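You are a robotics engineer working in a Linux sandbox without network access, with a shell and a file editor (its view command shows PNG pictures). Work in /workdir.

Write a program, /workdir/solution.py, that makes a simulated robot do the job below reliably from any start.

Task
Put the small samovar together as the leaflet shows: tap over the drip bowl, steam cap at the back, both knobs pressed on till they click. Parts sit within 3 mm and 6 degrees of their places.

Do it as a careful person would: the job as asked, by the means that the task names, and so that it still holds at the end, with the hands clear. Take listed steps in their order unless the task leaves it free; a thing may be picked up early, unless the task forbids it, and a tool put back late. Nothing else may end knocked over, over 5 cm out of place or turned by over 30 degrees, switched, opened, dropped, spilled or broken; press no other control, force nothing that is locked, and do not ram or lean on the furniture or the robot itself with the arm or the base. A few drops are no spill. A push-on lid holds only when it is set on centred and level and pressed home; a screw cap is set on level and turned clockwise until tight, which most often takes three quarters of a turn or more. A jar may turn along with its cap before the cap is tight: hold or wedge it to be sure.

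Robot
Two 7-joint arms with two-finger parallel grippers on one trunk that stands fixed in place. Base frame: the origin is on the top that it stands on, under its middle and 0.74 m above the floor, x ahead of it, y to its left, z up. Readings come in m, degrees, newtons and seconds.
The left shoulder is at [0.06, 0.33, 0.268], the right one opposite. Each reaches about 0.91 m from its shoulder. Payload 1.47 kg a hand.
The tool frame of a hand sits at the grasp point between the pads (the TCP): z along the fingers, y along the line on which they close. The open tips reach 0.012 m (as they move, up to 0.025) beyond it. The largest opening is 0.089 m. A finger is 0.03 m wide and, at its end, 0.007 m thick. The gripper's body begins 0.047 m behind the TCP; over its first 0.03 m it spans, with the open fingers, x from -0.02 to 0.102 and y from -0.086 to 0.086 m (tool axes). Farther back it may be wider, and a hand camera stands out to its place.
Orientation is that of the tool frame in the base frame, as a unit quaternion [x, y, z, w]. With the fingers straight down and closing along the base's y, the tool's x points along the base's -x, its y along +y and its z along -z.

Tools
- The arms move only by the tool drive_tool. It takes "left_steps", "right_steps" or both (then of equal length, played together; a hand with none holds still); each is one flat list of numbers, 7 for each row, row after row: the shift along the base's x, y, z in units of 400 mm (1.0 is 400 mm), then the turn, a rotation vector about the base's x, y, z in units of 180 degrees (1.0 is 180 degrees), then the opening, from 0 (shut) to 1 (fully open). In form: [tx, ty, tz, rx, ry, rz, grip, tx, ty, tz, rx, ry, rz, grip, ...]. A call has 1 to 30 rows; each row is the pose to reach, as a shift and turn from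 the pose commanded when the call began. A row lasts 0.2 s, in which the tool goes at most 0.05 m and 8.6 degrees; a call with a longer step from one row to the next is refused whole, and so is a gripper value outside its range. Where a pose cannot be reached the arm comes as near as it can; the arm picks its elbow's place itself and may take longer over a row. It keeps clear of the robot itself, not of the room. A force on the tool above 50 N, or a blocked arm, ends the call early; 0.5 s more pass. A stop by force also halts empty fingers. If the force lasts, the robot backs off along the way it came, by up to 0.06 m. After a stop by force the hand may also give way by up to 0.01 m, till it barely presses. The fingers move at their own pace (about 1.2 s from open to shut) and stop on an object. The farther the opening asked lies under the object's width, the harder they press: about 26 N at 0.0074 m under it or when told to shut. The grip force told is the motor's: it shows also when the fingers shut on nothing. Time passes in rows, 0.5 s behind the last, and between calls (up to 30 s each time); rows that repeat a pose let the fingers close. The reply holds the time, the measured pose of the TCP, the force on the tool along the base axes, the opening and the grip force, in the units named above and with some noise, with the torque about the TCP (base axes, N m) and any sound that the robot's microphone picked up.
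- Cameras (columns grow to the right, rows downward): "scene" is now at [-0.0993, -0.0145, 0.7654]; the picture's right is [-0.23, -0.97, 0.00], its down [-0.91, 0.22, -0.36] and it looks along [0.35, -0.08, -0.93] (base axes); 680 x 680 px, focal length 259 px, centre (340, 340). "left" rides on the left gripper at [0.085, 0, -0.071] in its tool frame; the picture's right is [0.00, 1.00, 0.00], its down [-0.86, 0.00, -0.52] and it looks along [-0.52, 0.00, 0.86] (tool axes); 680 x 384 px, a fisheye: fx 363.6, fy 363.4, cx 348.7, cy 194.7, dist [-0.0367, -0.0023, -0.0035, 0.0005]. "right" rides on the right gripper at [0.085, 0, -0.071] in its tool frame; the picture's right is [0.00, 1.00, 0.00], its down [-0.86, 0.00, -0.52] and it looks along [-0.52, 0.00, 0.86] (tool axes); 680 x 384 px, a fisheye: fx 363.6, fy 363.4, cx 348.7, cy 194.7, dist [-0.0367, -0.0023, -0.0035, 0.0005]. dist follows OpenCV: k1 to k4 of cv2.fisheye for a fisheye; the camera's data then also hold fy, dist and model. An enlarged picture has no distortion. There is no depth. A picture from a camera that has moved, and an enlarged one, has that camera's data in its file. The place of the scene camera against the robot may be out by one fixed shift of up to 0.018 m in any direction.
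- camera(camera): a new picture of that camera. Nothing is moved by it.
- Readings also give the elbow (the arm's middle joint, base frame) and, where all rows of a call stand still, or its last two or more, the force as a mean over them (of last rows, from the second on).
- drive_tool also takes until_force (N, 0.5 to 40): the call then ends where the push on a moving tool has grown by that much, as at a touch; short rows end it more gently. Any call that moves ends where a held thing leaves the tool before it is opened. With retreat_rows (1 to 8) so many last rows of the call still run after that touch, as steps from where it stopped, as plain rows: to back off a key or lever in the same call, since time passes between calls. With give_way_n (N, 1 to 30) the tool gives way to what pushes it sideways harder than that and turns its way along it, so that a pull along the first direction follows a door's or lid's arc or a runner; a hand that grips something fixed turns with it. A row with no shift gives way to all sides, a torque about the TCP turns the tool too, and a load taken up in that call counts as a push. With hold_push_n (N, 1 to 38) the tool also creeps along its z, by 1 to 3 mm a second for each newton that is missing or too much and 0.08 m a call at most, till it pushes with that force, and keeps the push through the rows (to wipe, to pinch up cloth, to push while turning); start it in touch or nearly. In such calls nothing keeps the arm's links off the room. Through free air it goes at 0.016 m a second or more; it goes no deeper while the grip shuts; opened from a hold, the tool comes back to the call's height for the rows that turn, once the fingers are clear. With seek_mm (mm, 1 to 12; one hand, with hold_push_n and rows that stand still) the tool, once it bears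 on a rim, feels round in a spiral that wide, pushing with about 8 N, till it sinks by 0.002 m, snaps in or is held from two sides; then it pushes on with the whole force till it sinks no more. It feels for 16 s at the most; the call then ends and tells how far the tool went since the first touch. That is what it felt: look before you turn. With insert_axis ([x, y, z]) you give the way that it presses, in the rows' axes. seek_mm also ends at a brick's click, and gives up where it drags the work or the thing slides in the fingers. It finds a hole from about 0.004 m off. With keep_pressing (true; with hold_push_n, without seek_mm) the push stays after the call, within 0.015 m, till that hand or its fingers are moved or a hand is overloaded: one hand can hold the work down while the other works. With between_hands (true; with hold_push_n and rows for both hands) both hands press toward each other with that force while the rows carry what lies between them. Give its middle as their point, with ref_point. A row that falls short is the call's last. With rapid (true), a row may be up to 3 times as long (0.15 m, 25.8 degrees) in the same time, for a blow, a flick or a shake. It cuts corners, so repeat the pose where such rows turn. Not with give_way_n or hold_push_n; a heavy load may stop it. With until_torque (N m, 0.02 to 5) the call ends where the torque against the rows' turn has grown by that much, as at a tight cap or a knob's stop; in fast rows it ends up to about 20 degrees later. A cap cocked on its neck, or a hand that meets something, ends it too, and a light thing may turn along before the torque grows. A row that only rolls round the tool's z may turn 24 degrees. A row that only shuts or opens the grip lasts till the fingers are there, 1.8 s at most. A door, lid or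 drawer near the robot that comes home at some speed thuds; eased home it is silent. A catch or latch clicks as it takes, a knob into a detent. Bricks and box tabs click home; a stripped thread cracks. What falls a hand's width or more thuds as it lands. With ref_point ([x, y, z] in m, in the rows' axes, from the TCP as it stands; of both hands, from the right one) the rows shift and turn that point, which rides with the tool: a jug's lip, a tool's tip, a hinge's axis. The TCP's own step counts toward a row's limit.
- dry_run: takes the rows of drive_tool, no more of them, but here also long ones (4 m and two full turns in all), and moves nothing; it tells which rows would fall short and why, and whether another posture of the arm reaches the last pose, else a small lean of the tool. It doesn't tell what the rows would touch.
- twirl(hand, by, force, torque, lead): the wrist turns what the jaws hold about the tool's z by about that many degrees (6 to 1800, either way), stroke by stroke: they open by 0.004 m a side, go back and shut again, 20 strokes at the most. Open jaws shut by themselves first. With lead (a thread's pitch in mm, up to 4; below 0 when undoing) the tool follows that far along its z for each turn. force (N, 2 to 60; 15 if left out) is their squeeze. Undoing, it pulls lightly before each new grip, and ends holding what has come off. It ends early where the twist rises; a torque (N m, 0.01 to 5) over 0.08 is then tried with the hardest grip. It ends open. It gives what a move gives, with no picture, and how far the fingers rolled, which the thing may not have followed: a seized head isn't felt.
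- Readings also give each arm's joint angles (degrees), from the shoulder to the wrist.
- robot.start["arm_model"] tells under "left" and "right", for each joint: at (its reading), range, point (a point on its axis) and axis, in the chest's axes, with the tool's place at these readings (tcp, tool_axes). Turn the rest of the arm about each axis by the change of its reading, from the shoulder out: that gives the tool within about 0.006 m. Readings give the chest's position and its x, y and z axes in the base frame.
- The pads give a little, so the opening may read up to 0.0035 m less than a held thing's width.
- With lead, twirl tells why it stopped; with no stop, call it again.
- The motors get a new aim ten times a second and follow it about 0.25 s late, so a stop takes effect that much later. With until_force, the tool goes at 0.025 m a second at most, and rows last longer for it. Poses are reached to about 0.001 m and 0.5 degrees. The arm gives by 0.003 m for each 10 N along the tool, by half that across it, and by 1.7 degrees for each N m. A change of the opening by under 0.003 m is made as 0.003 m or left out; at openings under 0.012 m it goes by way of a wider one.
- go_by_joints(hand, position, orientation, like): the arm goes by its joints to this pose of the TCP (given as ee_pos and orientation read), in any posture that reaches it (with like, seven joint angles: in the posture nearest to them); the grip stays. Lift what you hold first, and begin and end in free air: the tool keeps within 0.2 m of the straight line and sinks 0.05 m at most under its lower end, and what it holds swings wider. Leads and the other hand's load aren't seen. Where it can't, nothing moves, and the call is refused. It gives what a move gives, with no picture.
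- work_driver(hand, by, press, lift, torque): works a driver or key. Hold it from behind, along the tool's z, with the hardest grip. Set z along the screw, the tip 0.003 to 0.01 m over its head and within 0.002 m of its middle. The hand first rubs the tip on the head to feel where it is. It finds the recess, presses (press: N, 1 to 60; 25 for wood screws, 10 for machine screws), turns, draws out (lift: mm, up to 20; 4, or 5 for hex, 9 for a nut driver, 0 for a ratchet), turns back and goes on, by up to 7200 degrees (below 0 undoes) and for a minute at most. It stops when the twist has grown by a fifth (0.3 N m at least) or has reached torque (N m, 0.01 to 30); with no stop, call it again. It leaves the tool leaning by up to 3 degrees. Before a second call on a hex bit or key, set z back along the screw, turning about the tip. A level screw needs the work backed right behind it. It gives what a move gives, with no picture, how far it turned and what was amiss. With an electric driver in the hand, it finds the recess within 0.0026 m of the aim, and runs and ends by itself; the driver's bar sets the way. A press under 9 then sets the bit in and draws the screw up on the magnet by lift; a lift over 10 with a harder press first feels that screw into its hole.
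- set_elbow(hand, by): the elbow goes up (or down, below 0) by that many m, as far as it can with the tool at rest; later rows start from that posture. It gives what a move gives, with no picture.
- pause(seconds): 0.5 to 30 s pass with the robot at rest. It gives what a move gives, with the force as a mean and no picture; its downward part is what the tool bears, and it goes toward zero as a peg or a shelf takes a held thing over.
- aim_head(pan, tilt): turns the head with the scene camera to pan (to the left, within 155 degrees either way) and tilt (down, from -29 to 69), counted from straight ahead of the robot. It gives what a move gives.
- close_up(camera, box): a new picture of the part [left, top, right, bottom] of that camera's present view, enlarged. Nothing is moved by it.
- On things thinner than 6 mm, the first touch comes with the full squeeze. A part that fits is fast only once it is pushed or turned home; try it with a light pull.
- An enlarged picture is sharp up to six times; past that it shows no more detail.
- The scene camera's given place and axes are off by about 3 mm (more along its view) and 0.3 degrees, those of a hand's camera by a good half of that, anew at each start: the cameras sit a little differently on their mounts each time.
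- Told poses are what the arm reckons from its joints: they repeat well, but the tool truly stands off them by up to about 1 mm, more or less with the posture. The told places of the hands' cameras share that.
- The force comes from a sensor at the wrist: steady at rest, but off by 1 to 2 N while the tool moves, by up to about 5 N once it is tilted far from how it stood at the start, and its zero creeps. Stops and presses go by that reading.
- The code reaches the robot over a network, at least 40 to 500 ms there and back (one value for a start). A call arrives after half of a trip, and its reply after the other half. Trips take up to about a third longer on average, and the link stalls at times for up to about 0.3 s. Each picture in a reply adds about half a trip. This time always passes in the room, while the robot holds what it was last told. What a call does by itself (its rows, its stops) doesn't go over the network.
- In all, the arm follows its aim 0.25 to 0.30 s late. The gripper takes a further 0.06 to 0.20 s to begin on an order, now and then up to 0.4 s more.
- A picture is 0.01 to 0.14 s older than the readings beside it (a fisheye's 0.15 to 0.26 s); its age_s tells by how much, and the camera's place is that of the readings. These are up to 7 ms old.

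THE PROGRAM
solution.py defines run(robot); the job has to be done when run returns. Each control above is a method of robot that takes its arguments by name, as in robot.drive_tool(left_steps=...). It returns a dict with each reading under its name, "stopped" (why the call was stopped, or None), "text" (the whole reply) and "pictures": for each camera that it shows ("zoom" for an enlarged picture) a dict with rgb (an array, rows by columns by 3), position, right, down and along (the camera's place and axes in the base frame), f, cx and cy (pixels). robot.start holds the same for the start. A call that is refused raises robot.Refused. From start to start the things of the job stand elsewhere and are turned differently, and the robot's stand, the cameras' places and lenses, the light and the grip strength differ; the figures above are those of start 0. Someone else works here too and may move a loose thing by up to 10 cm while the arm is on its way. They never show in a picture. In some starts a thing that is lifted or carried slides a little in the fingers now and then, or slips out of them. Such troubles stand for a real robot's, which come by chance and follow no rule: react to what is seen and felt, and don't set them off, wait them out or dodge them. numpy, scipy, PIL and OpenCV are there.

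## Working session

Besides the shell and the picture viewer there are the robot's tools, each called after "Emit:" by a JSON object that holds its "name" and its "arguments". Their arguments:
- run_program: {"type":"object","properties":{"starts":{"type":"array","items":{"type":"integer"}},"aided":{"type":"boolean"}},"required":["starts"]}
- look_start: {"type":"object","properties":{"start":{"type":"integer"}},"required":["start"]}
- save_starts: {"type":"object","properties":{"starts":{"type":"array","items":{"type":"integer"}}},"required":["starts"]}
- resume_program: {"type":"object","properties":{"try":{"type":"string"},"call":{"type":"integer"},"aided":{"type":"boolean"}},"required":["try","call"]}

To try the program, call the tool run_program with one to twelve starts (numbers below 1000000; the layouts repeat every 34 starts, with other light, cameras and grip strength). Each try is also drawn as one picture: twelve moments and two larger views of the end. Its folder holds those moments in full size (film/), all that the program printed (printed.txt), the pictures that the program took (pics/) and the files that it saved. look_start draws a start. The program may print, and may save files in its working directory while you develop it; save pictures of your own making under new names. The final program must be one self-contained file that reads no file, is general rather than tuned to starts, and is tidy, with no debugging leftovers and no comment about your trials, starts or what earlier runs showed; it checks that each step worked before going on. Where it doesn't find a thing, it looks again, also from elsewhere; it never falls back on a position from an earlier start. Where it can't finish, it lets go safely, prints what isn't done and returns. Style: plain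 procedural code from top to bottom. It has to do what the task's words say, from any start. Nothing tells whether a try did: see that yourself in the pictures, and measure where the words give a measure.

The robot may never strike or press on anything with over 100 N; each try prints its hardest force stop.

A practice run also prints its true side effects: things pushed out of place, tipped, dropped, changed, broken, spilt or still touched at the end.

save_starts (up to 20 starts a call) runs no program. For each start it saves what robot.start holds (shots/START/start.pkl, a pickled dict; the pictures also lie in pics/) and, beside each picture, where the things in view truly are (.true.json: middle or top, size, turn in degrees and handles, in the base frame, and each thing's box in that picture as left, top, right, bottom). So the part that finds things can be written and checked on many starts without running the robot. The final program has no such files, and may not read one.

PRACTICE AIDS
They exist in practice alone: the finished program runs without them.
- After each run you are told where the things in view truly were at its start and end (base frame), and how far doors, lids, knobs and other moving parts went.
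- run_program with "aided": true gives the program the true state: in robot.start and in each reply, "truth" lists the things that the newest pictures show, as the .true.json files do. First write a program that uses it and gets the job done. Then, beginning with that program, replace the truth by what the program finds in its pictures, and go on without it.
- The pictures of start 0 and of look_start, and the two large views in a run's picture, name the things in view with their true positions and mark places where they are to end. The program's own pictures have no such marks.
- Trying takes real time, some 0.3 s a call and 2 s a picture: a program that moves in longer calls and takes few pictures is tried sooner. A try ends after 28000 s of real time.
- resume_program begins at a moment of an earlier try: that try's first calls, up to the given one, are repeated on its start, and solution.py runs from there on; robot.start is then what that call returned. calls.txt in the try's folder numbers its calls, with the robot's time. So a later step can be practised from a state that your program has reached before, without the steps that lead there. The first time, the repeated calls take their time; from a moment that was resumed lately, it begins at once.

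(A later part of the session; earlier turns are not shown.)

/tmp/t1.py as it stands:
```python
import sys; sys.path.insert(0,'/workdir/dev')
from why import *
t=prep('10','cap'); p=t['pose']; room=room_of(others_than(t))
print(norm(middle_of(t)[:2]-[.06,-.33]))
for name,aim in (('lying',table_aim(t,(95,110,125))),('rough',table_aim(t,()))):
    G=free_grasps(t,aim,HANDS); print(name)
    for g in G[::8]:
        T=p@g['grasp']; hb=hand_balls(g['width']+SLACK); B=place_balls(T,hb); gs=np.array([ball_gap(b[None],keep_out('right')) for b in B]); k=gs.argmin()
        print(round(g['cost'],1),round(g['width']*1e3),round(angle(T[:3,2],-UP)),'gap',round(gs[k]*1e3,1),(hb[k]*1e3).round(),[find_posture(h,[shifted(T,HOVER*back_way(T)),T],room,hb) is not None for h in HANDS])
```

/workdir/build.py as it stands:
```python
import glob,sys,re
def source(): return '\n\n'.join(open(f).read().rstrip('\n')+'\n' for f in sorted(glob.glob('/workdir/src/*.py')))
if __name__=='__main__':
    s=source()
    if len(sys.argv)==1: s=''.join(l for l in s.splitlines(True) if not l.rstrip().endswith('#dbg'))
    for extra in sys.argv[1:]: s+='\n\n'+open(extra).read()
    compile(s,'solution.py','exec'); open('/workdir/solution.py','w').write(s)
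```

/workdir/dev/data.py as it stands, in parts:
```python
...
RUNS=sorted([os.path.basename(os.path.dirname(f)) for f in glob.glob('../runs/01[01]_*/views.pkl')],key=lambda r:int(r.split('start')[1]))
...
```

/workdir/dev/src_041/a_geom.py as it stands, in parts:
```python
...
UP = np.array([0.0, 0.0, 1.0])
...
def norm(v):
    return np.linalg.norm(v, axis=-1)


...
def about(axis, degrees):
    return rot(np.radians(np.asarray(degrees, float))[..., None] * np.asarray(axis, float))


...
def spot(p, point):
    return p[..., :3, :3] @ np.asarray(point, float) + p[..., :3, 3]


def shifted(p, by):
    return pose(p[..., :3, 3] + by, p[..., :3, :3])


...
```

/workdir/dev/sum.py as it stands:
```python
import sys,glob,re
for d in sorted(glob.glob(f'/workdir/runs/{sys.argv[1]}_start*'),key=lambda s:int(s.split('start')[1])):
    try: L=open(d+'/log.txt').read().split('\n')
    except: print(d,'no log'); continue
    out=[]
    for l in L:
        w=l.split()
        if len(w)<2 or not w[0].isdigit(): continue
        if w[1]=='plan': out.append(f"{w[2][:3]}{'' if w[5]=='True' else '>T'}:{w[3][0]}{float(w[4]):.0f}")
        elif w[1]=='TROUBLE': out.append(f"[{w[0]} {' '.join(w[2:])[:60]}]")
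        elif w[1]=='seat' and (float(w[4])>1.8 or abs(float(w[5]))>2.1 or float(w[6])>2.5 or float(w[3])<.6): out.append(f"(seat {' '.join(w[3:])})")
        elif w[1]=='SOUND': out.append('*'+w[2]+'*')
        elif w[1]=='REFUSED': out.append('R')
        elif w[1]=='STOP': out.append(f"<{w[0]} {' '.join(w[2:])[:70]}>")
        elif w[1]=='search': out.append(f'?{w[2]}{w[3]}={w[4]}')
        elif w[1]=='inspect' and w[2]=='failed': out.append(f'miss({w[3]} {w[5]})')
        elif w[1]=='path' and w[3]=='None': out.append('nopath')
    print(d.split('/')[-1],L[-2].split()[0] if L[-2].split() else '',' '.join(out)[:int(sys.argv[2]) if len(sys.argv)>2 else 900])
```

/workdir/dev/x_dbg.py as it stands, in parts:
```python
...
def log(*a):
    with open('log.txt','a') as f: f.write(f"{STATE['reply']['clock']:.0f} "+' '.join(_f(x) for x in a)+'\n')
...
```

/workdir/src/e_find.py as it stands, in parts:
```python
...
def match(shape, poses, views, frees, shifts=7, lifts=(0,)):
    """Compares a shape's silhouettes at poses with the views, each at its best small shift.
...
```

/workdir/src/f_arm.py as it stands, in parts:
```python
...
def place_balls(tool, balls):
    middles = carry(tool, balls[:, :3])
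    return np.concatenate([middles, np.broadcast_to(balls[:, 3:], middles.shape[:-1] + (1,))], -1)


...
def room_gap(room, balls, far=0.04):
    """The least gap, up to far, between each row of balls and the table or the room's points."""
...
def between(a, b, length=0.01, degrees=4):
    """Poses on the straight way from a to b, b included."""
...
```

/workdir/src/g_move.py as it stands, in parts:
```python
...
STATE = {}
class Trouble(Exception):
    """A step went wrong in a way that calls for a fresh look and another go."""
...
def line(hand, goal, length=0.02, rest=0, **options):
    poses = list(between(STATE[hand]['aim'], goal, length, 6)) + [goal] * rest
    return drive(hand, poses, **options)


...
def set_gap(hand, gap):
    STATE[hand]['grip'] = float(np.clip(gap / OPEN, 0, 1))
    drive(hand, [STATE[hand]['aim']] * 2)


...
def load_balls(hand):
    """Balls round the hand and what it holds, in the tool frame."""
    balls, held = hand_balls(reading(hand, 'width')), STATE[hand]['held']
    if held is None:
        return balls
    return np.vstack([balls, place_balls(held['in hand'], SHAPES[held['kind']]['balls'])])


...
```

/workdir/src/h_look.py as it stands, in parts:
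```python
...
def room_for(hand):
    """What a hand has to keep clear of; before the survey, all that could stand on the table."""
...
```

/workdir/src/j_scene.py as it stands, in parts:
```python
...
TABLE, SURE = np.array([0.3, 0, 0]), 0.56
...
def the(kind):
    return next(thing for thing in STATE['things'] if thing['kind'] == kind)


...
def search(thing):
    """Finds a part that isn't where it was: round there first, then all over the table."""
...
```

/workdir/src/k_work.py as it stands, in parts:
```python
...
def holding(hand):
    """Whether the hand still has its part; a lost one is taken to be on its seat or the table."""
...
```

```bash
cd /workdir/dev; cat data.py | head -20; python -c "
from data import *
print(len(RUNS))"; sed -n 1,40p plugs.py
```

```text
from lib import *
from t1 import tp
import glob
RUNS=sorted([os.path.basename(os.path.dirname(f)) for f in glob.glob('../runs/01[01]_*/views.pkl')],key=lambda r:int(r.split('start')[1]))
def thaw(d):
    v=dict(d); v['image']=cv2.GaussianBlur(d['rgb'].astype(np.float32),(0,0),0.9); v['hides']=fingers(d['tool'],d['width']); return v
def load(run):
    D,T=pickle.load(open(f'../runs/{run}/views.pkl','rb'))
    return [thaw(d) for d in D if d['tag']=='survey'],[thaw(d) for d in D if d['tag'] not in('survey','finger')],T
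def refs(run):
    S,C,T=load(run); out=[]
    for t in T:
        kind=KIND.get(t['name'])
        if not kind: continue
        vs=[v for v in C if v['tag']==kind and norm(v['target']-t['centre'])<0.01]; s=SHAPES[kind]
        mid=np.array([0,-{'tank':.025,'foot':.0295}.get(kind,0),t['size'][2]/2])
        if t['tilt']==0: cands=[tp(t,kind)]
        else: cands=[pose(t['centre'],about(UP,a)@about([0,1,0],t['tilt'])@about(UP,b))@pose(-mid) for a in range(0,360,20) for b in {'plug':[0,90],'tank':range(0,360,20),'cover':[t['yaw']-a]}.get(kind,[0])]
        if not vs: out.append(dict(kind=kind,pose=cands[0],t=t,q=0)); continue
        res=[]
14
from off import *
import re
def from_log(run):
    setup(RUNS[0]); things=[]
    for l in open(f'/workdir/runs/{run}/log.txt'):
        m=re.match(r'\d+ survey (\w+) [\d.]+ (\w+ board )?\[(\S+) (\S+) (\S+) t(\S+) y(\S+)\]',l)
        if m:
            k=(m[2] or m[1]).strip(); x,y,z,t,yaw=map(float,m.groups()[2:])
            if k=='leaflet': things=[]
            things.append({'kind':k,'pose':pose([x,y,z],about(UP,yaw)@about([1,0,0],t)),'placed':False,'at seat':False,'set down':0})
    STATE['things']=things
def upto(kind):
    for kd,base,seat,depth in STEPS:
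        t=next(t for t in STATE['things'] if t['kind']==kd and not t['placed']); t.update(parent=the(base),seat=np.array(seat)*MM,depth=depth*MM)
        if kd==kind: return t
        t['pose']=seat_pose(t); t['placed']=True
def latest():
    out={}
    for d in sorted(_g.glob('/workdir/runs/0[34]*_start*')):
        if os.path.exists(d+'/log.txt') and 'tank board [' in open(d+'/log.txt').read(): out[int(d.split('start')[1])%34]=d.split('/')[-1]
    return [out[k] for k in sorted(out)]
import glob as _g
if __name__=='__main__':
  for run in (latest()[int(sys.argv[1])::2] if len(sys.argv[1])==1 else sys.argv[1:]):
    from_log(run); t=upto('plug'); line=run+f" yaw{heading(the('foot')['pose']):.0f}"; t0=time.time()
    if angle(t['pose'][:3,2],UP)>20: t['pose']=pose(t['pose'][:3,3]*[1,1,0]+floor_levels(t['pose'][None,:3,3])[0]*UP)
    for i in range(5):
        pl=choose_plan(t); line+=' | '+desc(t,pl)
        if not pl or pl['aim']['seat']: break
        g=pl['end']@inv(pl['grasp']); t['set down']+=1; t['pose']=g; line+=str(g[:2,3].round(2))
    print(line,f't{time.time()-t0:.0f}',flush=True)
```

Emit:
{"name": "run_program", "arguments": {"starts": [34,35,39,72,73,74,75,76,77,78,79,80]}}

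```text
start 34: the program ran to its end; ended at 1790 s after 1225 calls; force stops 0; side effects: none; picture: runs/042_start34/film.png
truly, at the start (base frame, m): samovar foot middle [0.243, -0.112, 0.03], turned 106.0 degrees; samovar tank middle [0.416, 0.191, 0.089], turned 27.0 degrees; drip bowl middle [0.156, 0.25, 0.024], turned 16.0 degrees; fire grate middle [0.144, 0.141, 0.024], turned -143.0 degrees; tap plug middle [0.352, -0.614, 0.027], turned 50.0 degrees; samovar cover middle [0.396, -0.395, 0.024], turned 18.0 degrees; steam cap middle [0.227, -0.571, 0.021], turned 135.0 degrees; samovar crown middle [0.202, -0.415, 0.029], turned -90.0 degrees; flue damper middle [0.166, -0.515, 0.029], turned 17.0 degrees; cover knob middle [0.222, -0.329, 0.013], turned 33.0 degrees; cover knob middle [0.269, -0.411, 0.019], turned 154.0 degrees; samovar leaflet middle [0.581, -0.151, 0.133], turned -89.0 degrees; samovar tank board middle [0.303, 0.145, 0.011], turned -91.0 degrees
truly, at the end (base frame, m): samovar foot middle [0.243, -0.112, 0.03], turned 106.0 degrees; samovar tank middle [0.237, -0.114, 0.128], turned 106.0 degrees; drip bowl middle [0.307, -0.094, 0.022], turned 2.0 degrees; tap plug middle [0.295, -0.098, 0.109], turned -74.0 degrees; samovar cover middle [0.215, -0.121, 0.168], turned 106.0 degrees; steam cap middle [0.173, -0.132, 0.177], turned -149.0 degrees; samovar crown middle [0.215, -0.121, 0.202], turned -89.0 degrees; flue damper middle [0.215, -0.12, 0.22], turned 96.0 degrees; cover knob middle [0.203, -0.08, 0.178], turned 28.0 degrees; cover knob middle [0.226, -0.162, 0.178], turned -141.0 degrees
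the plug slipped out
the plug slipped out
the samovar is put together

start 35: the program ran to its end; ended at 1392 s after 795 calls; force stops 0; side effects: none; picture: runs/042_start35/film.png
truly, at the start (base frame, m): samovar foot middle [0.322, -0.208, 0.03], turned 132.0 degrees; samovar tank middle [0.462, 0.144, 0.089], turned -28.0 degrees; drip bowl middle [0.236, 0.219, 0.024], turned -89.0 degrees; fire grate middle [0.269, 0.132, 0.026], turned 35.0 degrees; tap plug middle [0.312, -0.609, 0.036], turned 69.0 degrees; samovar cover middle [0.435, -0.478, 0.024], turned -90.0 degrees; steam cap middle [0.263, -0.582, 0.021], turned 24.0 degrees; samovar crown middle [0.229, -0.43, 0.029], turned 146.0 degrees; flue damper middle [0.199, -0.599, 0.024], turned 119.0 degrees; cover knob middle [0.371, -0.385, 0.014], turned 67.0 degrees; cover knob middle [0.27, -0.536, 0.019], turned 56.0 degrees; samovar leaflet middle [0.629, -0.255, 0.133], turned -90.0 degrees; samovar tank board middle [0.354, 0.119, 0.011], turned -95.0 degrees
truly, at the end (base frame, m): samovar foot middle [0.322, -0.208, 0.03], turned 132.0 degrees; samovar tank middle [0.318, -0.212, 0.128], turned 133.0 degrees; drip bowl middle [0.372, -0.162, 0.022], turned -136.0 degrees; tap plug middle [0.362, -0.172, 0.109], turned -47.0 degrees; samovar cover middle [0.302, -0.229, 0.168], turned 133.0 degrees; steam cap middle [0.271, -0.257, 0.177], turned 66.0 degrees; samovar crown middle [0.302, -0.228, 0.202], turned 113.0 degrees; flue damper middle [0.301, -0.228, 0.22], turned -108.0 degrees; cover knob middle [0.273, -0.197, 0.178], turned 135.0 degrees; cover knob middle [0.331, -0.26, 0.178], turned 88.0 degrees
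the samovar is put together

start 39: the program ran to its end; ended at 1381 s after 950 calls; force stops 0; side effects: none; picture: runs/042_start39/film.png
truly, at the start (base frame, m): samovar foot middle [0.25, 0.029, 0.03], turned 111.0 degrees; samovar tank middle [0.444, 0.427, 0.089], turned 90.0 degrees; fire grate middle [0.259, 0.322, 0.026], turned -11.0 degrees; tap plug middle [0.466, -0.357, 0.027], turned 25.0 degrees; samovar cover middle [0.383, -0.207, 0.024], turned 171.0 degrees; steam cap middle [0.418, -0.392, 0.021], turned 170.0 degrees; samovar crown middle [0.23, -0.24, 0.029], turned 169.0 degrees; flue damper middle [0.184, -0.392, 0.029], turned 63.0 degrees; cover knob middle [0.258, -0.176, 0.019], turned 76.0 degrees; cover knob middle [0.289, -0.234, 0.019], turned -84.0 degrees; samovar leaflet middle [0.584, 0.067, 0.133], turned -90.0 degrees; samovar parts board middle [0.31, -0.275, 0.015], turned -90.0 degrees
truly, at the end (base frame, m): samovar foot middle [0.25, 0.029, 0.03], turned 111.0 degrees; samovar tank middle [0.245, 0.026, 0.128], turned 111.0 degrees; drip bowl middle [0.313, 0.052, 0.022], turned 85.0 degrees; tap plug middle [0.301, 0.048, 0.109], turned -70.0 degrees; samovar cover middle [0.222, 0.017, 0.168], turned 110.0 degrees; steam cap middle [0.182, 0.003, 0.177], turned -95.0 degrees; samovar crown middle [0.222, 0.017, 0.202], turned -170.0 degrees; flue damper middle [0.222, 0.018, 0.22], turned 54.0 degrees; cover knob middle [0.237, -0.023, 0.178], turned 102.0 degrees; cover knob middle [0.207, 0.058, 0.178], turned 86.0 degrees
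the knob slipped out
the samovar is put together

start 72: the program ran to its end; ended at 1343 s after 947 calls; force stops 0; side effects: none; picture: runs/042_start72/film.png
truly, at the start (base frame, m): samovar foot middle [0.263, -0.208, 0.03], turned 19.0 degrees; samovar tank middle [0.366, 0.188, 0.089], turned 131.0 degrees; drip bowl middle [0.196, 0.234, 0.024], turned -117.0 degrees; fire grate middle [0.155, -0.008, 0.026], turned 174.0 degrees; tap plug middle [0.381, -0.388, 0.027], turned 23.0 degrees; samovar cover middle [0.344, -0.481, 0.024], turned -170.0 degrees; steam cap middle [0.148, -0.669, 0.009], turned 2.0 degrees; samovar crown middle [0.102, -0.47, 0.027], turned 12.0 degrees; flue damper middle [0.094, -0.626, 0.024], turned 177.0 degrees; cover knob middle [0.229, -0.459, 0.018], turned 94.0 degrees; cover knob middle [0.211, -0.55, 0.018], turned -47.0 degrees; samovar leaflet middle [0.529, -0.227, 0.133], turned -89.0 degrees; samovar tank board middle [0.241, 0.11, 0.011], turned -90.0 degrees; samovar parts board middle [0.26, -0.525, 0.015], turned -90.0 degrees
truly, at the end (base frame, m): samovar foot middle [0.263, -0.208, 0.03], turned 19.0 degrees; samovar tank middle [0.261, -0.202, 0.128], turned 19.0 degrees; drip bowl middle [0.285, -0.272, 0.022], turned -53.0 degrees; tap plug middle [0.28, -0.258, 0.109], turned 19.0 degrees; samovar cover middle [0.254, -0.179, 0.168], turned 19.0 degrees; steam cap middle [0.239, -0.139, 0.177], turned -14.0 degrees; samovar crown middle [0.254, -0.179, 0.202], turned -165.0 degrees; flue damper middle [0.254, -0.179, 0.22], turned -92.0 degrees; cover knob middle [0.294, -0.165, 0.178], turned -36.0 degrees; cover knob middle [0.213, -0.194, 0.178], turned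 10.0 degrees; samovar parts board middle [0.26, -0.525, 0.015], turned -90.0 degrees
the samovar is put together

start 73: the program ran to its end; ended at 1284 s after 808 calls; force stops 0; side effects: none; picture: runs/042_start73/film.png
truly, at the start (base frame, m): samovar foot middle [0.25, 0.029, 0.03], turned 111.0 degrees; samovar tank middle [0.444, 0.427, 0.089], turned 90.0 degrees; fire grate middle [0.259, 0.322, 0.026], turned -11.0 degrees; tap plug middle [0.466, -0.357, 0.027], turned 25.0 degrees; samovar cover middle [0.383, -0.207, 0.024], turned 171.0 degrees; steam cap middle [0.418, -0.392, 0.021], turned 170.0 degrees; samovar crown middle [0.23, -0.24, 0.029], turned 169.0 degrees; flue damper middle [0.184, -0.392, 0.029], turned 63.0 degrees; cover knob middle [0.258, -0.176, 0.019], turned 76.0 degrees; cover knob middle [0.289, -0.234, 0.019], turned -84.0 degrees; samovar leaflet middle [0.584, 0.067, 0.133], turned -90.0 degrees; samovar parts board middle [0.31, -0.275, 0.015], turned -90.0 degrees
truly, at the end (base frame, m): samovar foot middle [0.25, 0.029, 0.03], turned 111.0 degrees; samovar tank middle [0.245, 0.027, 0.128], turned 110.0 degrees; drip bowl middle [0.313, 0.053, 0.022], turned 84.0 degrees; tap plug middle [0.301, 0.048, 0.109], turned -71.0 degrees; samovar cover middle [0.223, 0.019, 0.168], turned 109.0 degrees; steam cap middle [0.183, 0.005, 0.177], turned -95.0 degrees; samovar crown middle [0.223, 0.019, 0.202], turned 174.0 degrees; flue damper middle [0.223, 0.019, 0.22], turned 39.0 degrees; cover knob middle [0.237, -0.022, 0.178], turned -20.0 degrees; cover knob middle [0.209, 0.06, 0.178], turned 72.0 degrees
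the samovar is put together

start 74: the program ran to its end; ended at 1311 s after 917 calls; force stops 0; side effects: none; picture: runs/042_start74/film.png
truly, at the start (base frame, m): samovar foot middle [0.377, -0.231, 0.03], turned 73.0 degrees; samovar tank middle [0.487, 0.108, 0.089], turned -177.0 degrees; drip bowl middle [0.197, 0.196, 0.021], turned 126.0 degrees; fire grate middle [0.302, 0.087, 0.026], turned -89.0 degrees; tap plug middle [0.265, -0.569, 0.036], turned -154.0 degrees; samovar cover middle [0.408, -0.448, 0.024], turned -172.0 degrees; steam cap middle [0.465, -0.537, 0.021], turned 59.0 degrees; samovar crown middle [0.215, -0.67, 0.025], turned -55.0 degrees; flue damper middle [0.208, -0.45, 0.029], turned 141.0 degrees; cover knob middle [0.281, -0.423, 0.019], turned 106.0 degrees; cover knob middle [0.265, -0.517, 0.019], turned -82.0 degrees; samovar tank board middle [0.359, 0.073, 0.011], turned -89.0 degrees; samovar leaflet middle [0.628, -0.215, 0.133], turned -90.0 degrees
truly, at the end (base frame, m): samovar foot middle [0.377, -0.231, 0.03], turned 73.0 degrees; samovar tank middle [0.372, -0.23, 0.128], turned 73.0 degrees; drip bowl middle [0.441, -0.251, 0.022], turned 39.0 degrees; tap plug middle [0.429, -0.248, 0.109], turned -107.0 degrees; samovar cover middle [0.349, -0.223, 0.168], turned 72.0 degrees; steam cap middle [0.308, -0.21, 0.177], turned -49.0 degrees; samovar crown middle [0.35, -0.222, 0.202], turned -43.0 degrees; flue damper middle [0.349, -0.224, 0.22], turned -41.0 degrees; cover knob middle [0.362, -0.182, 0.178], turned 168.0 degrees; cover knob middle [0.336, -0.264, 0.178], turned -26.0 degrees
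the left arm finds no way
the left arm finds no way
the samovar is put together

start 75: the program ran to its end; ended at 1216 s after 737 calls; force stops 0; side effects: none; picture: runs/042_start75/film.png
truly, at the start (base frame, m): samovar foot middle [0.427, -0.255, 0.03], turned 2.0 degrees; samovar tank middle [0.397, 0.214, 0.089], turned -136.0 degrees; drip bowl middle [0.234, 0.128, 0.024], turned -12.0 degrees; fire grate middle [0.424, 0.004, 0.026], turned -129.0 degrees; tap plug middle [0.466, -0.568, 0.036], turned -84.0 degrees; samovar cover middle [0.433, -0.481, 0.024], turned -92.0 degrees; steam cap middle [0.272, -0.635, 0.021], turned -6.0 degrees; samovar crown middle [0.241, -0.483, 0.029], turned 30.0 degrees; flue damper middle [0.219, -0.587, 0.029], turned -43.0 degrees; cover knob middle [0.276, -0.391, 0.019], turned -71.0 degrees; cover knob middle [0.356, -0.437, 0.019], turned 83.0 degrees; samovar tank board middle [0.356, 0.096, 0.011], turned -88.0 degrees; samovar leaflet middle [0.632, -0.238, 0.133], turned -90.0 degrees
truly, at the end (base frame, m): samovar foot middle [0.427, -0.255, 0.03], turned 2.0 degrees; samovar tank middle [0.426, -0.249, 0.128], turned 1.0 degrees; drip bowl middle [0.429, -0.322, 0.022], turned -144.0 degrees; fire grate middle [0.426, -0.226, 0.053], turned 174.0 degrees; tap plug middle [0.427, -0.309, 0.109], turned 1.0 degrees; samovar cover middle [0.425, -0.225, 0.168], turned 1.0 degrees; steam cap middle [0.425, -0.181, 0.177], turned 100.0 degrees; samovar crown middle [0.425, -0.224, 0.202], turned 31.0 degrees; flue damper middle [0.426, -0.225, 0.22], turned -27.0 degrees; cover knob middle [0.468, -0.224, 0.178], turned -126.0 degrees; cover knob middle [0.382,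 -0.225, 0.178], turned -101.0 degrees
the samovar is put together

start 76: the program ran to its end; ended at 1210 s after 864 calls; force stops 0; side effects: none; picture: runs/042_start76/film.png
truly, at the start (base frame, m): samovar foot middle [0.239, -0.205, 0.03], turned -1.0 degrees; samovar tank middle [0.349, 0.172, 0.089], turned 127.0 degrees; drip bowl middle [0.137, 0.236, 0.021], turned 100.0 degrees; fire grate middle [0.136, 0.085, 0.026], turned 66.0 degrees; tap plug middle [0.237, -0.575, 0.036], turned -150.0 degrees; samovar cover middle [0.302, -0.401, 0.024], turned 10.0 degrees; steam cap middle [0.324, -0.613, 0.021], turned 81.0 degrees; samovar crown middle [0.127, -0.507, 0.029], turned 47.0 degrees; flue damper middle [0.422, -0.557, 0.025], turned -117.0 degrees; cover knob middle [0.185, -0.42, 0.019], turned 101.0 degrees; cover knob middle [0.248, -0.534, 0.019], turned -162.0 degrees; samovar leaflet middle [0.528, -0.225, 0.133], turned -91.0 degrees; samovar tank board middle [0.26, 0.095, 0.011], turned -90.0 degrees; samovar parts board middle [0.26, -0.524, 0.015], turned -90.0 degrees
truly, at the end (base frame, m): samovar foot middle [0.239, -0.205, 0.03], turned -1.0 degrees; samovar tank middle [0.24, -0.2, 0.128], turned -1.0 degrees; drip bowl middle [0.237, -0.271, 0.022], turned -66.0 degrees; tap plug middle [0.238, -0.26, 0.109], turned 179.0 degrees; samovar cover middle [0.241, -0.176, 0.168], turned 0.0 degrees; steam cap middle [0.242, -0.133, 0.177], turned 155.0 degrees; samovar crown middle [0.241, -0.176, 0.202], turned -74.0 degrees; flue damper middle [0.241, -0.176, 0.22], turned -42.0 degrees; cover knob middle [0.284, -0.176, 0.178], turned 8.0 degrees; cover knob middle [0.198, -0.176, 0.178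], turned -52.0 degrees; samovar parts board middle [0.26, -0.524, 0.015], turned -90.0 degrees
the samovar is put together

start 77: the program ran to its end; ended at 1675 s after 954 calls; force stops 0; side effects: none; picture: runs/042_start77/film.png
truly, at the start (base frame, m): samovar foot middle [0.239, -0.202, 0.03], turned -9.0 degrees; samovar tank middle [0.389, 0.261, 0.089], turned 135.0 degrees; drip bowl middle [0.215, 0.252, 0.024], turned 38.0 degrees; fire grate middle [0.151, 0.13, 0.023], turned 64.0 degrees; tap plug middle [0.257, -0.556, 0.036], turned -70.0 degrees; samovar cover middle [0.457, -0.491, 0.024], turned -150.0 degrees; steam cap middle [0.216, -0.534, 0.021], turned -148.0 degrees; samovar crown middle [0.144, -0.584, 0.026], turned -131.0 degrees; flue damper middle [0.283, -0.494, 0.029], turned 12.0 degrees; cover knob middle [0.258, -0.377, 0.019], turned 157.0 degrees; cover knob middle [0.28, -0.415, 0.019], turned 117.0 degrees; samovar leaflet middle [0.578, -0.165, 0.133], turned -90.0 degrees; samovar tank board middle [0.313, 0.127, 0.011], turned -91.0 degrees
truly, at the end (base frame, m): samovar foot middle [0.239, -0.202, 0.03], turned -9.0 degrees; samovar tank middle [0.24, -0.196, 0.128], turned -11.0 degrees; drip bowl middle [0.228, -0.269, 0.022], turned 104.0 degrees; tap plug middle [0.229, -0.255, 0.109], turned -11.0 degrees; samovar cover middle [0.244, -0.173, 0.168], turned -11.0 degrees; steam cap middle [0.252, -0.131, 0.177], turned 6.0 degrees; samovar crown middle [0.244, -0.173, 0.202], turned -74.0 degrees; flue damper middle [0.243, -0.173, 0.22], turned 91.0 degrees; cover knob middle [0.286, -0.181, 0.178], turned -84.0 degrees; cover knob middle [0.202, -0.165, 0.178], turned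 73.0 degrees
the crown may have been moved
the samovar is put together

start 78: the program ran to its end; ended at 1622 s after 1039 calls; force stops 0; side effects: none; picture: runs/042_start78/film.png
truly, at the start (base frame, m): samovar foot middle [0.219, 0.132, 0.03], turned -27.0 degrees; samovar tank middle [0.461, 0.48, 0.089], turned 33.0 degrees; drip bowl middle [0.272, 0.442, 0.024], turned 9.0 degrees; fire grate middle [0.175, 0.347, 0.026], turned -170.0 degrees; tap plug middle [0.211, -0.29, 0.036], turned -143.0 degrees; samovar cover middle [0.459, -0.191, 0.024], turned 98.0 degrees; steam cap middle [0.133, -0.268, 0.009], turned -11.0 degrees; samovar crown middle [0.193, -0.055, 0.029], turned -66.0 degrees; flue damper middle [0.147, -0.199, 0.025], turned 104.0 degrees; cover knob middle [0.256, -0.178, 0.019], turned -58.0 degrees; cover knob middle [0.297, -0.202, 0.019], turned 63.0 degrees; samovar parts board middle [0.31, -0.175, 0.015], turned -90.0 degrees; samovar leaflet middle [0.578, 0.135, 0.133], turned -90.0 degrees; samovar tank board middle [0.313, 0.454, 0.011], turned -90.0 degrees
truly, at the end (base frame, m): samovar foot middle [0.219, 0.132, 0.03], turned -27.0 degrees; samovar tank middle [0.222, 0.138, 0.128], turned -28.0 degrees; drip bowl middle [0.189, 0.072, 0.022], turned -67.0 degrees; fire grate middle [0.233, 0.159, 0.053], turned 57.0 degrees; tap plug middle [0.194, 0.085, 0.109], turned -28.0 degrees; samovar cover middle [0.234, 0.159, 0.168], turned -27.0 degrees; steam cap middle [0.254, 0.197, 0.177], turned 105.0 degrees; samovar crown middle [0.234, 0.159, 0.202], turned 88.0 degrees; flue damper middle [0.234, 0.159, 0.22], turned 150.0 degrees; cover knob middle [0.272, 0.139,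 0.178], turned 12.0 degrees; cover knob middle [0.196, 0.178, 0.178], turned 161.0 degrees
the cover slipped out
the samovar is put together

start 79: the program ran to its end; ended at 1229 s after 869 calls; force stops 0; side effects: none; picture: runs/042_start79/film.png
truly, at the start (base frame, m): samovar foot middle [0.268, 0.117, 0.03], turned -66.0 degrees; samovar tank middle [0.445, 0.51, 0.089], turned -117.0 degrees; drip bowl middle [0.258, 0.482, 0.024], turned 169.0 degrees; fire grate middle [0.224, 0.326, 0.026], turned 142.0 degrees; tap plug middle [0.486, -0.33, 0.027], turned 60.0 degrees; samovar cover middle [0.421, -0.172, 0.024], turned 13.0 degrees; steam cap middle [0.221, -0.376, 0.009], turned 178.0 degrees; samovar crown middle [0.216, -0.136, 0.029], turned 6.0 degrees; flue damper middle [0.374, -0.322, 0.029], turned -165.0 degrees; cover knob middle [0.31, -0.167, 0.019], turned 120.0 degrees; cover knob middle [0.255, -0.268, 0.019], turned -153.0 degrees; samovar leaflet middle [0.608, 0.045, 0.133], turned -90.0 degrees; samovar parts board middle [0.33, -0.235, 0.015], turned -93.0 degrees
truly, at the end (base frame, m): samovar foot middle [0.268, 0.117, 0.03], turned -66.0 degrees; samovar tank middle [0.273, 0.119, 0.128], turned -66.0 degrees; drip bowl middle [0.207, 0.089, 0.022], turned 88.0 degrees; tap plug middle [0.218, 0.094, 0.109], turned 115.0 degrees; samovar cover middle [0.295, 0.13, 0.168], turned -65.0 degrees; samovar crown middle [0.296, 0.129, 0.202], turned 1.0 degrees; flue damper middle [0.295, 0.129, 0.22], turned 84.0 degrees; cover knob middle [0.313, 0.091, 0.178], turned 137.0 degrees; cover knob middle [0.277, 0.169, 0.178], turned 34.0 degrees
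the samovar is put together

start 80: the program ran to its end; ended at 1078 s after 758 calls; force stops 0; side effects: none; picture: runs/042_start80/film.png
truly, at the start (base frame, m): samovar foot middle [0.377, -0.226, 0.03], turned -10.0 degrees; samovar tank middle [0.384, 0.141, 0.089], turned 22.0 degrees; drip bowl middle [0.24, 0.138, 0.024], turned -172.0 degrees; fire grate middle [0.2, -0.003, 0.025], turned -135.0 degrees; tap plug middle [0.419, -0.613, 0.036], turned -86.0 degrees; samovar cover middle [0.435, -0.421, 0.024], turned -98.0 degrees; steam cap middle [0.248, -0.634, 0.021], turned -50.0 degrees; samovar crown middle [0.249, -0.512, 0.029], turned -55.0 degrees; flue damper middle [0.343, -0.521, 0.029], turned -178.0 degrees; cover knob middle [0.17, -0.383, 0.009], turned 63.0 degrees; cover knob middle [0.333, -0.465, 0.019], turned 57.0 degrees; samovar tank board middle [0.349, 0.093, 0.011], turned -85.0 degrees; samovar leaflet middle [0.628, -0.215, 0.133], turned -90.0 degrees
truly, at the end (base frame, m): samovar foot middle [0.377, -0.226, 0.03], turned -10.0 degrees; samovar tank middle [0.378, -0.22, 0.128], turned -10.0 degrees; drip bowl middle [0.366, -0.292, 0.022], turned -2.0 degrees; tap plug middle [0.368, -0.28, 0.109], turned 170.0 degrees; samovar cover middle [0.383, -0.197, 0.168], turned -10.0 degrees; steam cap middle [0.391, -0.154, 0.177], turned 15.0 degrees; samovar crown middle [0.383, -0.197, 0.202], turned 10.0 degrees; flue damper middle [0.383, -0.196, 0.22], turned -113.0 degrees; cover knob middle [0.425, -0.204, 0.178], turned 56.0 degrees; cover knob middle [0.341, -0.189, 0.178], turned -87.0 degrees
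the samovar is put together
```

```bash
cd /workdir && cp solution.py dev/good_042.py && python dev/sum.py 042 900; python dev/dist.py 042; grep -n -B6 -A3 'finds no way' runs/042_start74/log.txt | cut -c1-200 | head -50
```

```text
042_start34 1779 gra:r2 bow:r3 tan:l0 plu>T:r2 plu:l4 [477 the plug slipped out] miss(plug 0) ?plug0=0.82 plu>T:r12 plu>T:r13 [638 the plug slipped out] miss(plug 0) ?plug0=0.85 plu>T:l12 plu:l3 cov:r0 cap:r1 kno>T:r13 kno>T:r5 kno:l1 *snap* kno>T:r8 kno>T:r6 kno:r1 *snap* cro:r2 dam:r2
042_start35 1383 gra:r1 bow:r1 tan:l1 plu>T:r1 plu:l4 cov:r1 cap:r1 kno:r3 *snap* kno>T:r7 kno:r1 *snap* cro:r2 dam:r1
042_start39 1372 gra:l2 bow:l2 tan:l0 plu>T:r1 plu:l3 cov:r0 cap:r1 kno>T:r7 kno:r0 *snap* kno>T:r10 [928 the knob slipped out] miss(knob 0) ?knob0=0.87 kno>T:l5 kno:l1 *snap* cro:l1 dam:r3
042_start72 1336 gra:l0 bow:l3 tan:l0 plu:r4 cov:r1 cap>T:r8 cap:l2 kno>T:r8 kno>T:l6 kno:l0 *snap* kno>T:r7 kno:r1 *snap* cro:r3 dam:r1
042_start73 1272 gra:l2 bow:l2 tan:l1 plu>T:r1 plu:l3 cov:r1 cap:r1 kno>T:r7 kno:r0 *snap* kno>T:r8 kno:l0 *snap* cro:l1 dam:r3
042_start74 1303 gra:r0 bow:r2 tan:r1 plu:r3 nopath [333 the left arm finds no way] plu:r3 cov:r1 cap:r1 kno>T:l7 nopath [651 the left arm finds no way] kno>T:r8 kno:r0 *snap* kno>T:r7 kno:r1 *snap* cro:r1 dam:r2 (seat 0.92 0.87 2.18 0.16 0)
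042_start75 1206 gra:r0 bow:r0 tan:r1 plu:r3 cov:r0 cap:r1 kno>T:r8 kno:r0 *snap* kno>T:r9 kno:r1 *snap* cro:r1 dam:r0
042_start76 1203 gra:l1 bow>T:r4 bow:r2 tan:l0 plu:r4 cov:r1 cap:r1 (seat 0.87 2.01 0.82 0.95 0) kno>T:r8 kno:r0 *snap* kno>T:r10 kno:r1 *snap* cro:r2 dam:r1
042_start77 1665 gra:r2 bow:l3 tan:l0 plu:r4 cov:r0 cap:r1 ?crown0=0.77 [792 the crown may have been moved] cap:r1 kno>T:r8 kno>T:l5 kno:l1 *snap* kno>T:r11 kno:r1 *snap* cro:r2 dam:r1
042_start78 1611 gra>T:l4 gra:r1 bow:l1 tan:l0 plu>T:r3 plu:r3 cov:r1 <675 stopped in row 7 (right hand): the held thing left the tool; the comma> [677 the cover slipped out] cov:r1 cap>T:l26 cap>T:l8 cap:l1 kno>T:r8 kno:r1 *snap* kno>T:l6 kno:l0 *snap* cro:l0 dam:l2
042_start79 1218 gra:l3 bow:l1 tan:l0 plu:r3 cov:r0 cap>T:r8 cap:r1 kno>T:r7 kno:l1 *snap* kno>T:r8 kno>T:l5 kno:r1 *snap* (seat 0.80 2.02 0.17 0.59 0) cro:r1 (seat 0.82 2.16 -0.10 1.32 0) dam:r1
042_start80 1071 gra:r1 bow:r0 tan:r1 plu:r3 cov:r0 cap:r1 kno>T:r8 kno:r0 *snap* kno>T:r7 kno:r0 *snap* cro:r1 dam:r1
held | bow 0.90/0.77 cap 0.85/0.76 cov 0.89/0.81 cro 0.91/0.82 dam 0.89/0.81 gra 0.87/0.79 kno 0.87/0.75 plu 0.85/0.79 tan 0.91/0.81
insp found | bow 0.89/0.73 cap 0.86/0.70 cov 0.87/0.69 cro 0.81/0.67 dam 0.86/0.68 foo 0.89/0.82 gra 0.87/0.65 kno 0.80/0.53 plu 0.85/0.68 tan 0.89/0.87
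insp sure | bow 0.87/0.78 cap 0.86/0.77 cov 0.80/0.71 cro 0.78/0.73 dam 0.84/0.70 foo 0.89/0.80 gra 0.88/0.77 kno 0.81/0.65 plu 0.84/0.75 tan 0.85/0.84
parent | cov 0.79/0.36 foo 0.76/0.55 tan 0.71/0.51
pick | bow 0.93/0.79 cap 0.84/0.75 cov 0.93/0.89 cro 0.92/0.74 dam 0.92/0.90 gra 0.91/0.81 kno 0.78/0.58 plu 0.86/0.81 tan 0.92/0.89
seat across | bow 0.73/1.79 cap 0.55/2.01 cov 0.57/0.83 cro 0.83/2.16 dam 0.76/1.63 gra 0.58/1.07 kno 0.37/2.02 plu 0.26/0.88 tan 0.69/1.31
seat found | bow 0.88/0.77 cap 0.87/0.70 cov 0.81/0.74 cro 0.83/0.67 dam 0.88/0.82 gra 0.89/0.69 kno 0.80/0.63 plu 0.86/0.65 tan 0.89/0.86
seat height | bow 0.47/1.89 cap 0.36/2.18 cov 0.09/0.28 cro 0.16/1.01 dam 0.20/1.02 gra 0.15/1.22 kno 0.67/2.03 plu 0.36/1.25 tan 0.56/1.77
seat tilt | bow 0.27/0.66 cap 0.47/0.95 cov 0.39/0.68 cro 0.93/1.36 dam 0.26/0.75 gra 0.24/0.55 kno 0.46/1.58 plu 0.71/1.52 tan 0.30/0.46
seat turn | cov 0.10/1.12 plu 0.43/1.23 tan 0.20/1.65
survey | boa 0.88/0.82 bow 0.85/0.80 cap 0.68/0.61 cov 0.82/0.78 cro 0.77/0.68 dam 0.77/0.67 foo 0.84/0.80 gra 0.83/0.81 kno 0.75/0.69 lea 0.94/0.89 plu 0.70/0.66 tan 0.80/0.74
target | bow 0.74/0.58 cap 0.91/0.56 cov 0.84/0.78 cro 0.92/0.84 dam 0.74/0.64 gra 0.81/0.75 kno 0.89/0.70 plu 0.67/0.57 tan 0.93/0.81
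58-296 height -0.75
59-308 parent foot 0.95 [-0.00 -0.01 -0.68]
60-308 seat tank 0.90 0.20 -0.41 0.34 0.04
61-322 inspect plug 2 0.87 0.88 [0.2652 -0.5683 0.0082 t0.2 y26.4]
62-322 plan plug right 2.86 True 0.20 0.14 [0.43 -0.25 0.14] 2.36
63-333 path left None [68 12.00 7.00 111 -59 46 -83]
64:333 TROUBLE the left arm finds no way
65-345 inspect plug 2 0.88 0.88 [0.2651 -0.5683 0.0081 t0.2 y26.4]
66-345 plan plug right 3.36 True 0.21 0.14 [0.43 -0.25 0.14] 2.87
67-368 steady 0.90 [0.93 -0.78 0.26]
--
121-598 height -0.03
122-616 parent cover 0.91 [0.15 0.21 -0.25]
123-616 seat cap 0.91 0.52 0.11 0.23 0
124-626 inspect knob 2 0.85 0.87 [0.2823 -0.4356 0.0188 t93.5 y14.3]
125-626 plan knob left 7.15 False 63.51 30.00 [0.31 -0.01 0.04] None
126-651 path left None [71 55 3.00 100 0.00 -38 -4.00]
127:651 TROUBLE the left arm finds no way
128-681 inspect knob 2 0.86 0.88 [0.2819 -0.4351 0.0189 t93.7 y14.2]
129-681 plan knob right 7.77 False 63.73 30.00 [0.27 -0.02 0.04] None
130-716 before grasp 0.80 [0.56 -0.41 -0.10]
```

```bash
cd /workdir && ls runs/042_start34/film | head -20 && cat > dev/ends.py <<'EOF'
import cv2,glob,sys,numpy as np
T=[]
for d in sum((sorted(glob.glob(f'/workdir/runs/{r}_start*')) for r in sys.argv[1:]),[]):
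    im=cv2.imread(d+'/film.png'); a=im[0:200,60:260]; b=im[400:600,1020:1220]
    t=np.hstack([cv2.resize(x[25:150,15:200],None,fx=1.15,fy=1.15) for x in(a,b)]); cv2.putText(t,d.split('start')[1],(2,14),0,.55,(0,255,255),2); T.append(t)
while len(T)%4: T.append(0*T[0])
cv2.imwrite('/tmp/a.png',np.vstack([np.hstack(T[i:i+4]) for i in range(0,len(T),4)]))
EOF
python dev/ends.py 041 042
```

```text
00_0s.png
01_46s.png
02_110s.png
03_180s.png
04_277s.png
05_398s.png
06_634s.png
07_827s.png
08_1022s.png
09_1278s.png
10_1513s.png
11_1790s.png
```

View /tmp/a.png

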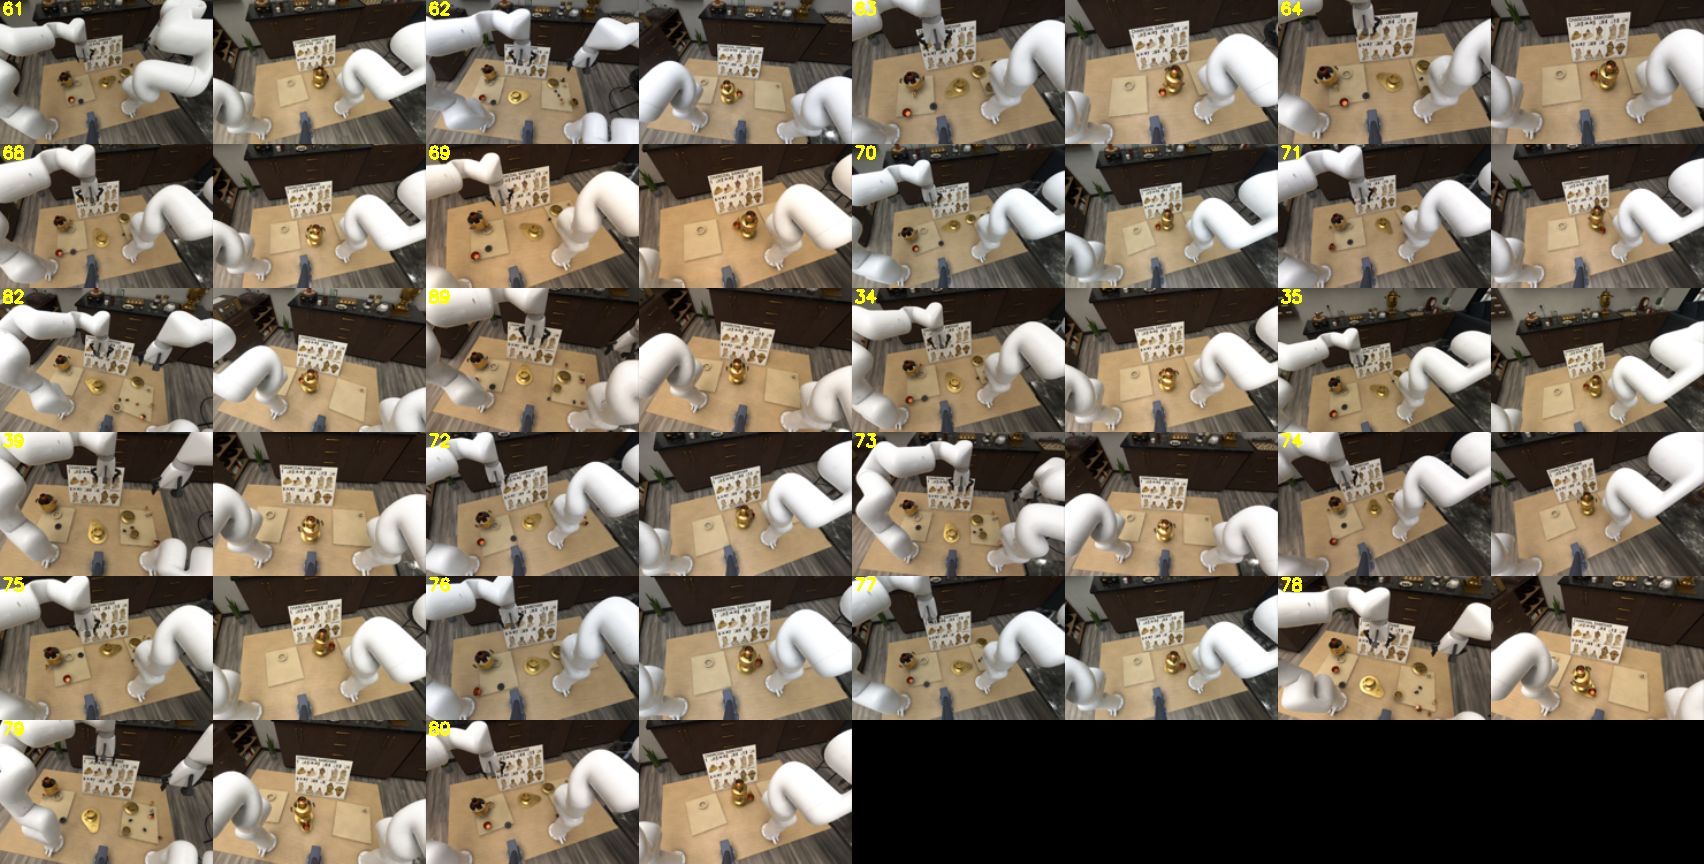

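```bash
cd /workdir && cat > /tmp/s.py <<'EOF'
import glob,re,numpy as np
out=[];n=0
for d in sorted(glob.glob('runs/03[02378]_*')+glob.glob('runs/04*')):
    try: L=open(d+'/log.txt').read().splitlines()
    except: continue
    n+=1; foot=None; want=None
    for l in L:
        m=re.match(r'\d+ inspect (\w+) \d \S+ \S+ \[(\S+) (\S+) (\S+) t(\S+)',l)
        if m and m[1]=='foot': foot=np.array([float(m[2]),float(m[3])])
        if m and m[1]==want: out.append((round(np.linalg.norm(foot-[float(m[2]),float(m[3])]),2),want[:3],round(float(m[5])))); want=None
        m=re.search(r'TROUBLE the (\w+) (slipped|didn)',l)
        if m: want=m[1]
print(n,len(out)); print(' '.join(f'{a}:{b}{c}' for a,b,c in sorted(out)))
EOF
python /tmp/s.py
```

```text
80 57
0.07:plu99 0.09:dam112 0.1:bow0 0.1:gra0 0.11:bow17 0.11:gra0 0.13:kno180 0.16:bow178 0.16:plu101 0.17:cro85 0.17:plu100 0.19:kno78 0.21:kno94 0.21:plu77 0.22:cro0 0.22:cro85 0.22:plu100 0.23:cap90 0.23:cro0 0.23:plu100 0.26:gra0 0.27:bow179 0.27:cov0 0.28:plu0 0.29:cap90 0.29:kno80 0.3:cro1 0.31:bow0 0.32:cap96 0.33:bow66 0.33:plu1 0.33:tan76 0.34:gra0 0.34:kno93 0.35:bow62 0.35:cov0 0.35:plu100 0.36:kno79 0.38:kno79 0.38:tan0 0.39:gra0 0.4:tan0 0.41:plu102 0.42:cov11 0.43:dam112 0.45:plu99 0.45:plu99 0.45:plu99 0.45:plu100 0.45:plu100 0.45:plu100 0.5:cro0 0.5:dam0 0.51:cro0 0.52:cro0 0.62:bow179 0.66:plu77
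```

```bash
cd /workdir && cat > dev/x_drop.py <<'EOF'
_line_up,_identify,_once,_begin=line_up,identify,set(),begin
_K=['grate','plug','cap','knob','crown','damper']; _R=[None]; _C=[0]
def begin(robot):
    _begin(robot); _R[0]=np.random.default_rng(int(robot.start['pictures']['scene']['rgb'].sum()))
    _once.update(_K[:_R[0].choice([0,0,1,1,2,2,3,4])]); log('FAULT from',len(_once))
def line_up(thing,plan):
    k,hand=thing['kind'],plan['hand']
    if k in _K and k not in _once:
        _once.add(k); room,load=room_for(hand),load_balls(hand); now=STATE[hand]['aim']
        for _ in range(60):
            d=about(UP,_R[0].uniform(0,360))[:,0]*{'grate':.055,'crown':.04}.get(k,.028); p=spot(shifted(now,d)@thing['in hand'],[0,0,0])
            r=norm((p-the('foot')['pose'][:3,3])[:2])
            if r<{'cap':.05,'knob':.05}.get(k,1) and r>{'plug':.083}.get(k,0) and all(room_gap(room,place_balls(q,load))>.003 for q in between(now,shifted(now,d),.005)): break
        else: d=0*d
        line(hand,shifted(now,d),.01); log('FAULT drop',k,d*1000); thing['width']+=.005; set_gap(hand,thing['width']+.004)
        STATE['reply']['stopped']='left the tool'; holding(hand); raise Trouble(f'the {k} was DROPPED')
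    return _line_up(thing,plan)
def identify(kind,views,others,middle,reach,fine=False):
    out=_identify(kind,views,others,middle,reach,fine)
    if kind in _once and STATE['troubles'] and reach<.5 and out[1]<SURE and _C[0]<6:
        _C[0]+=1
        V=[{**{k:v for k,v in w.items() if k not in('image','stuff','rays','robot','hides')},'hides':[p for s,p in w['hides']]} for w in views]
        pickle.dump(dict(kind=kind,views=V,middle=middle,reach=reach,wood=STATE[STATE['active']]['wood'],things=STATE['things']),open(f'lost{_C[0]}.pkl','wb'))
    return out
EOF
python build.py dev/x_dbg.py dev/x_drop.py
```

```text
(no output)
```

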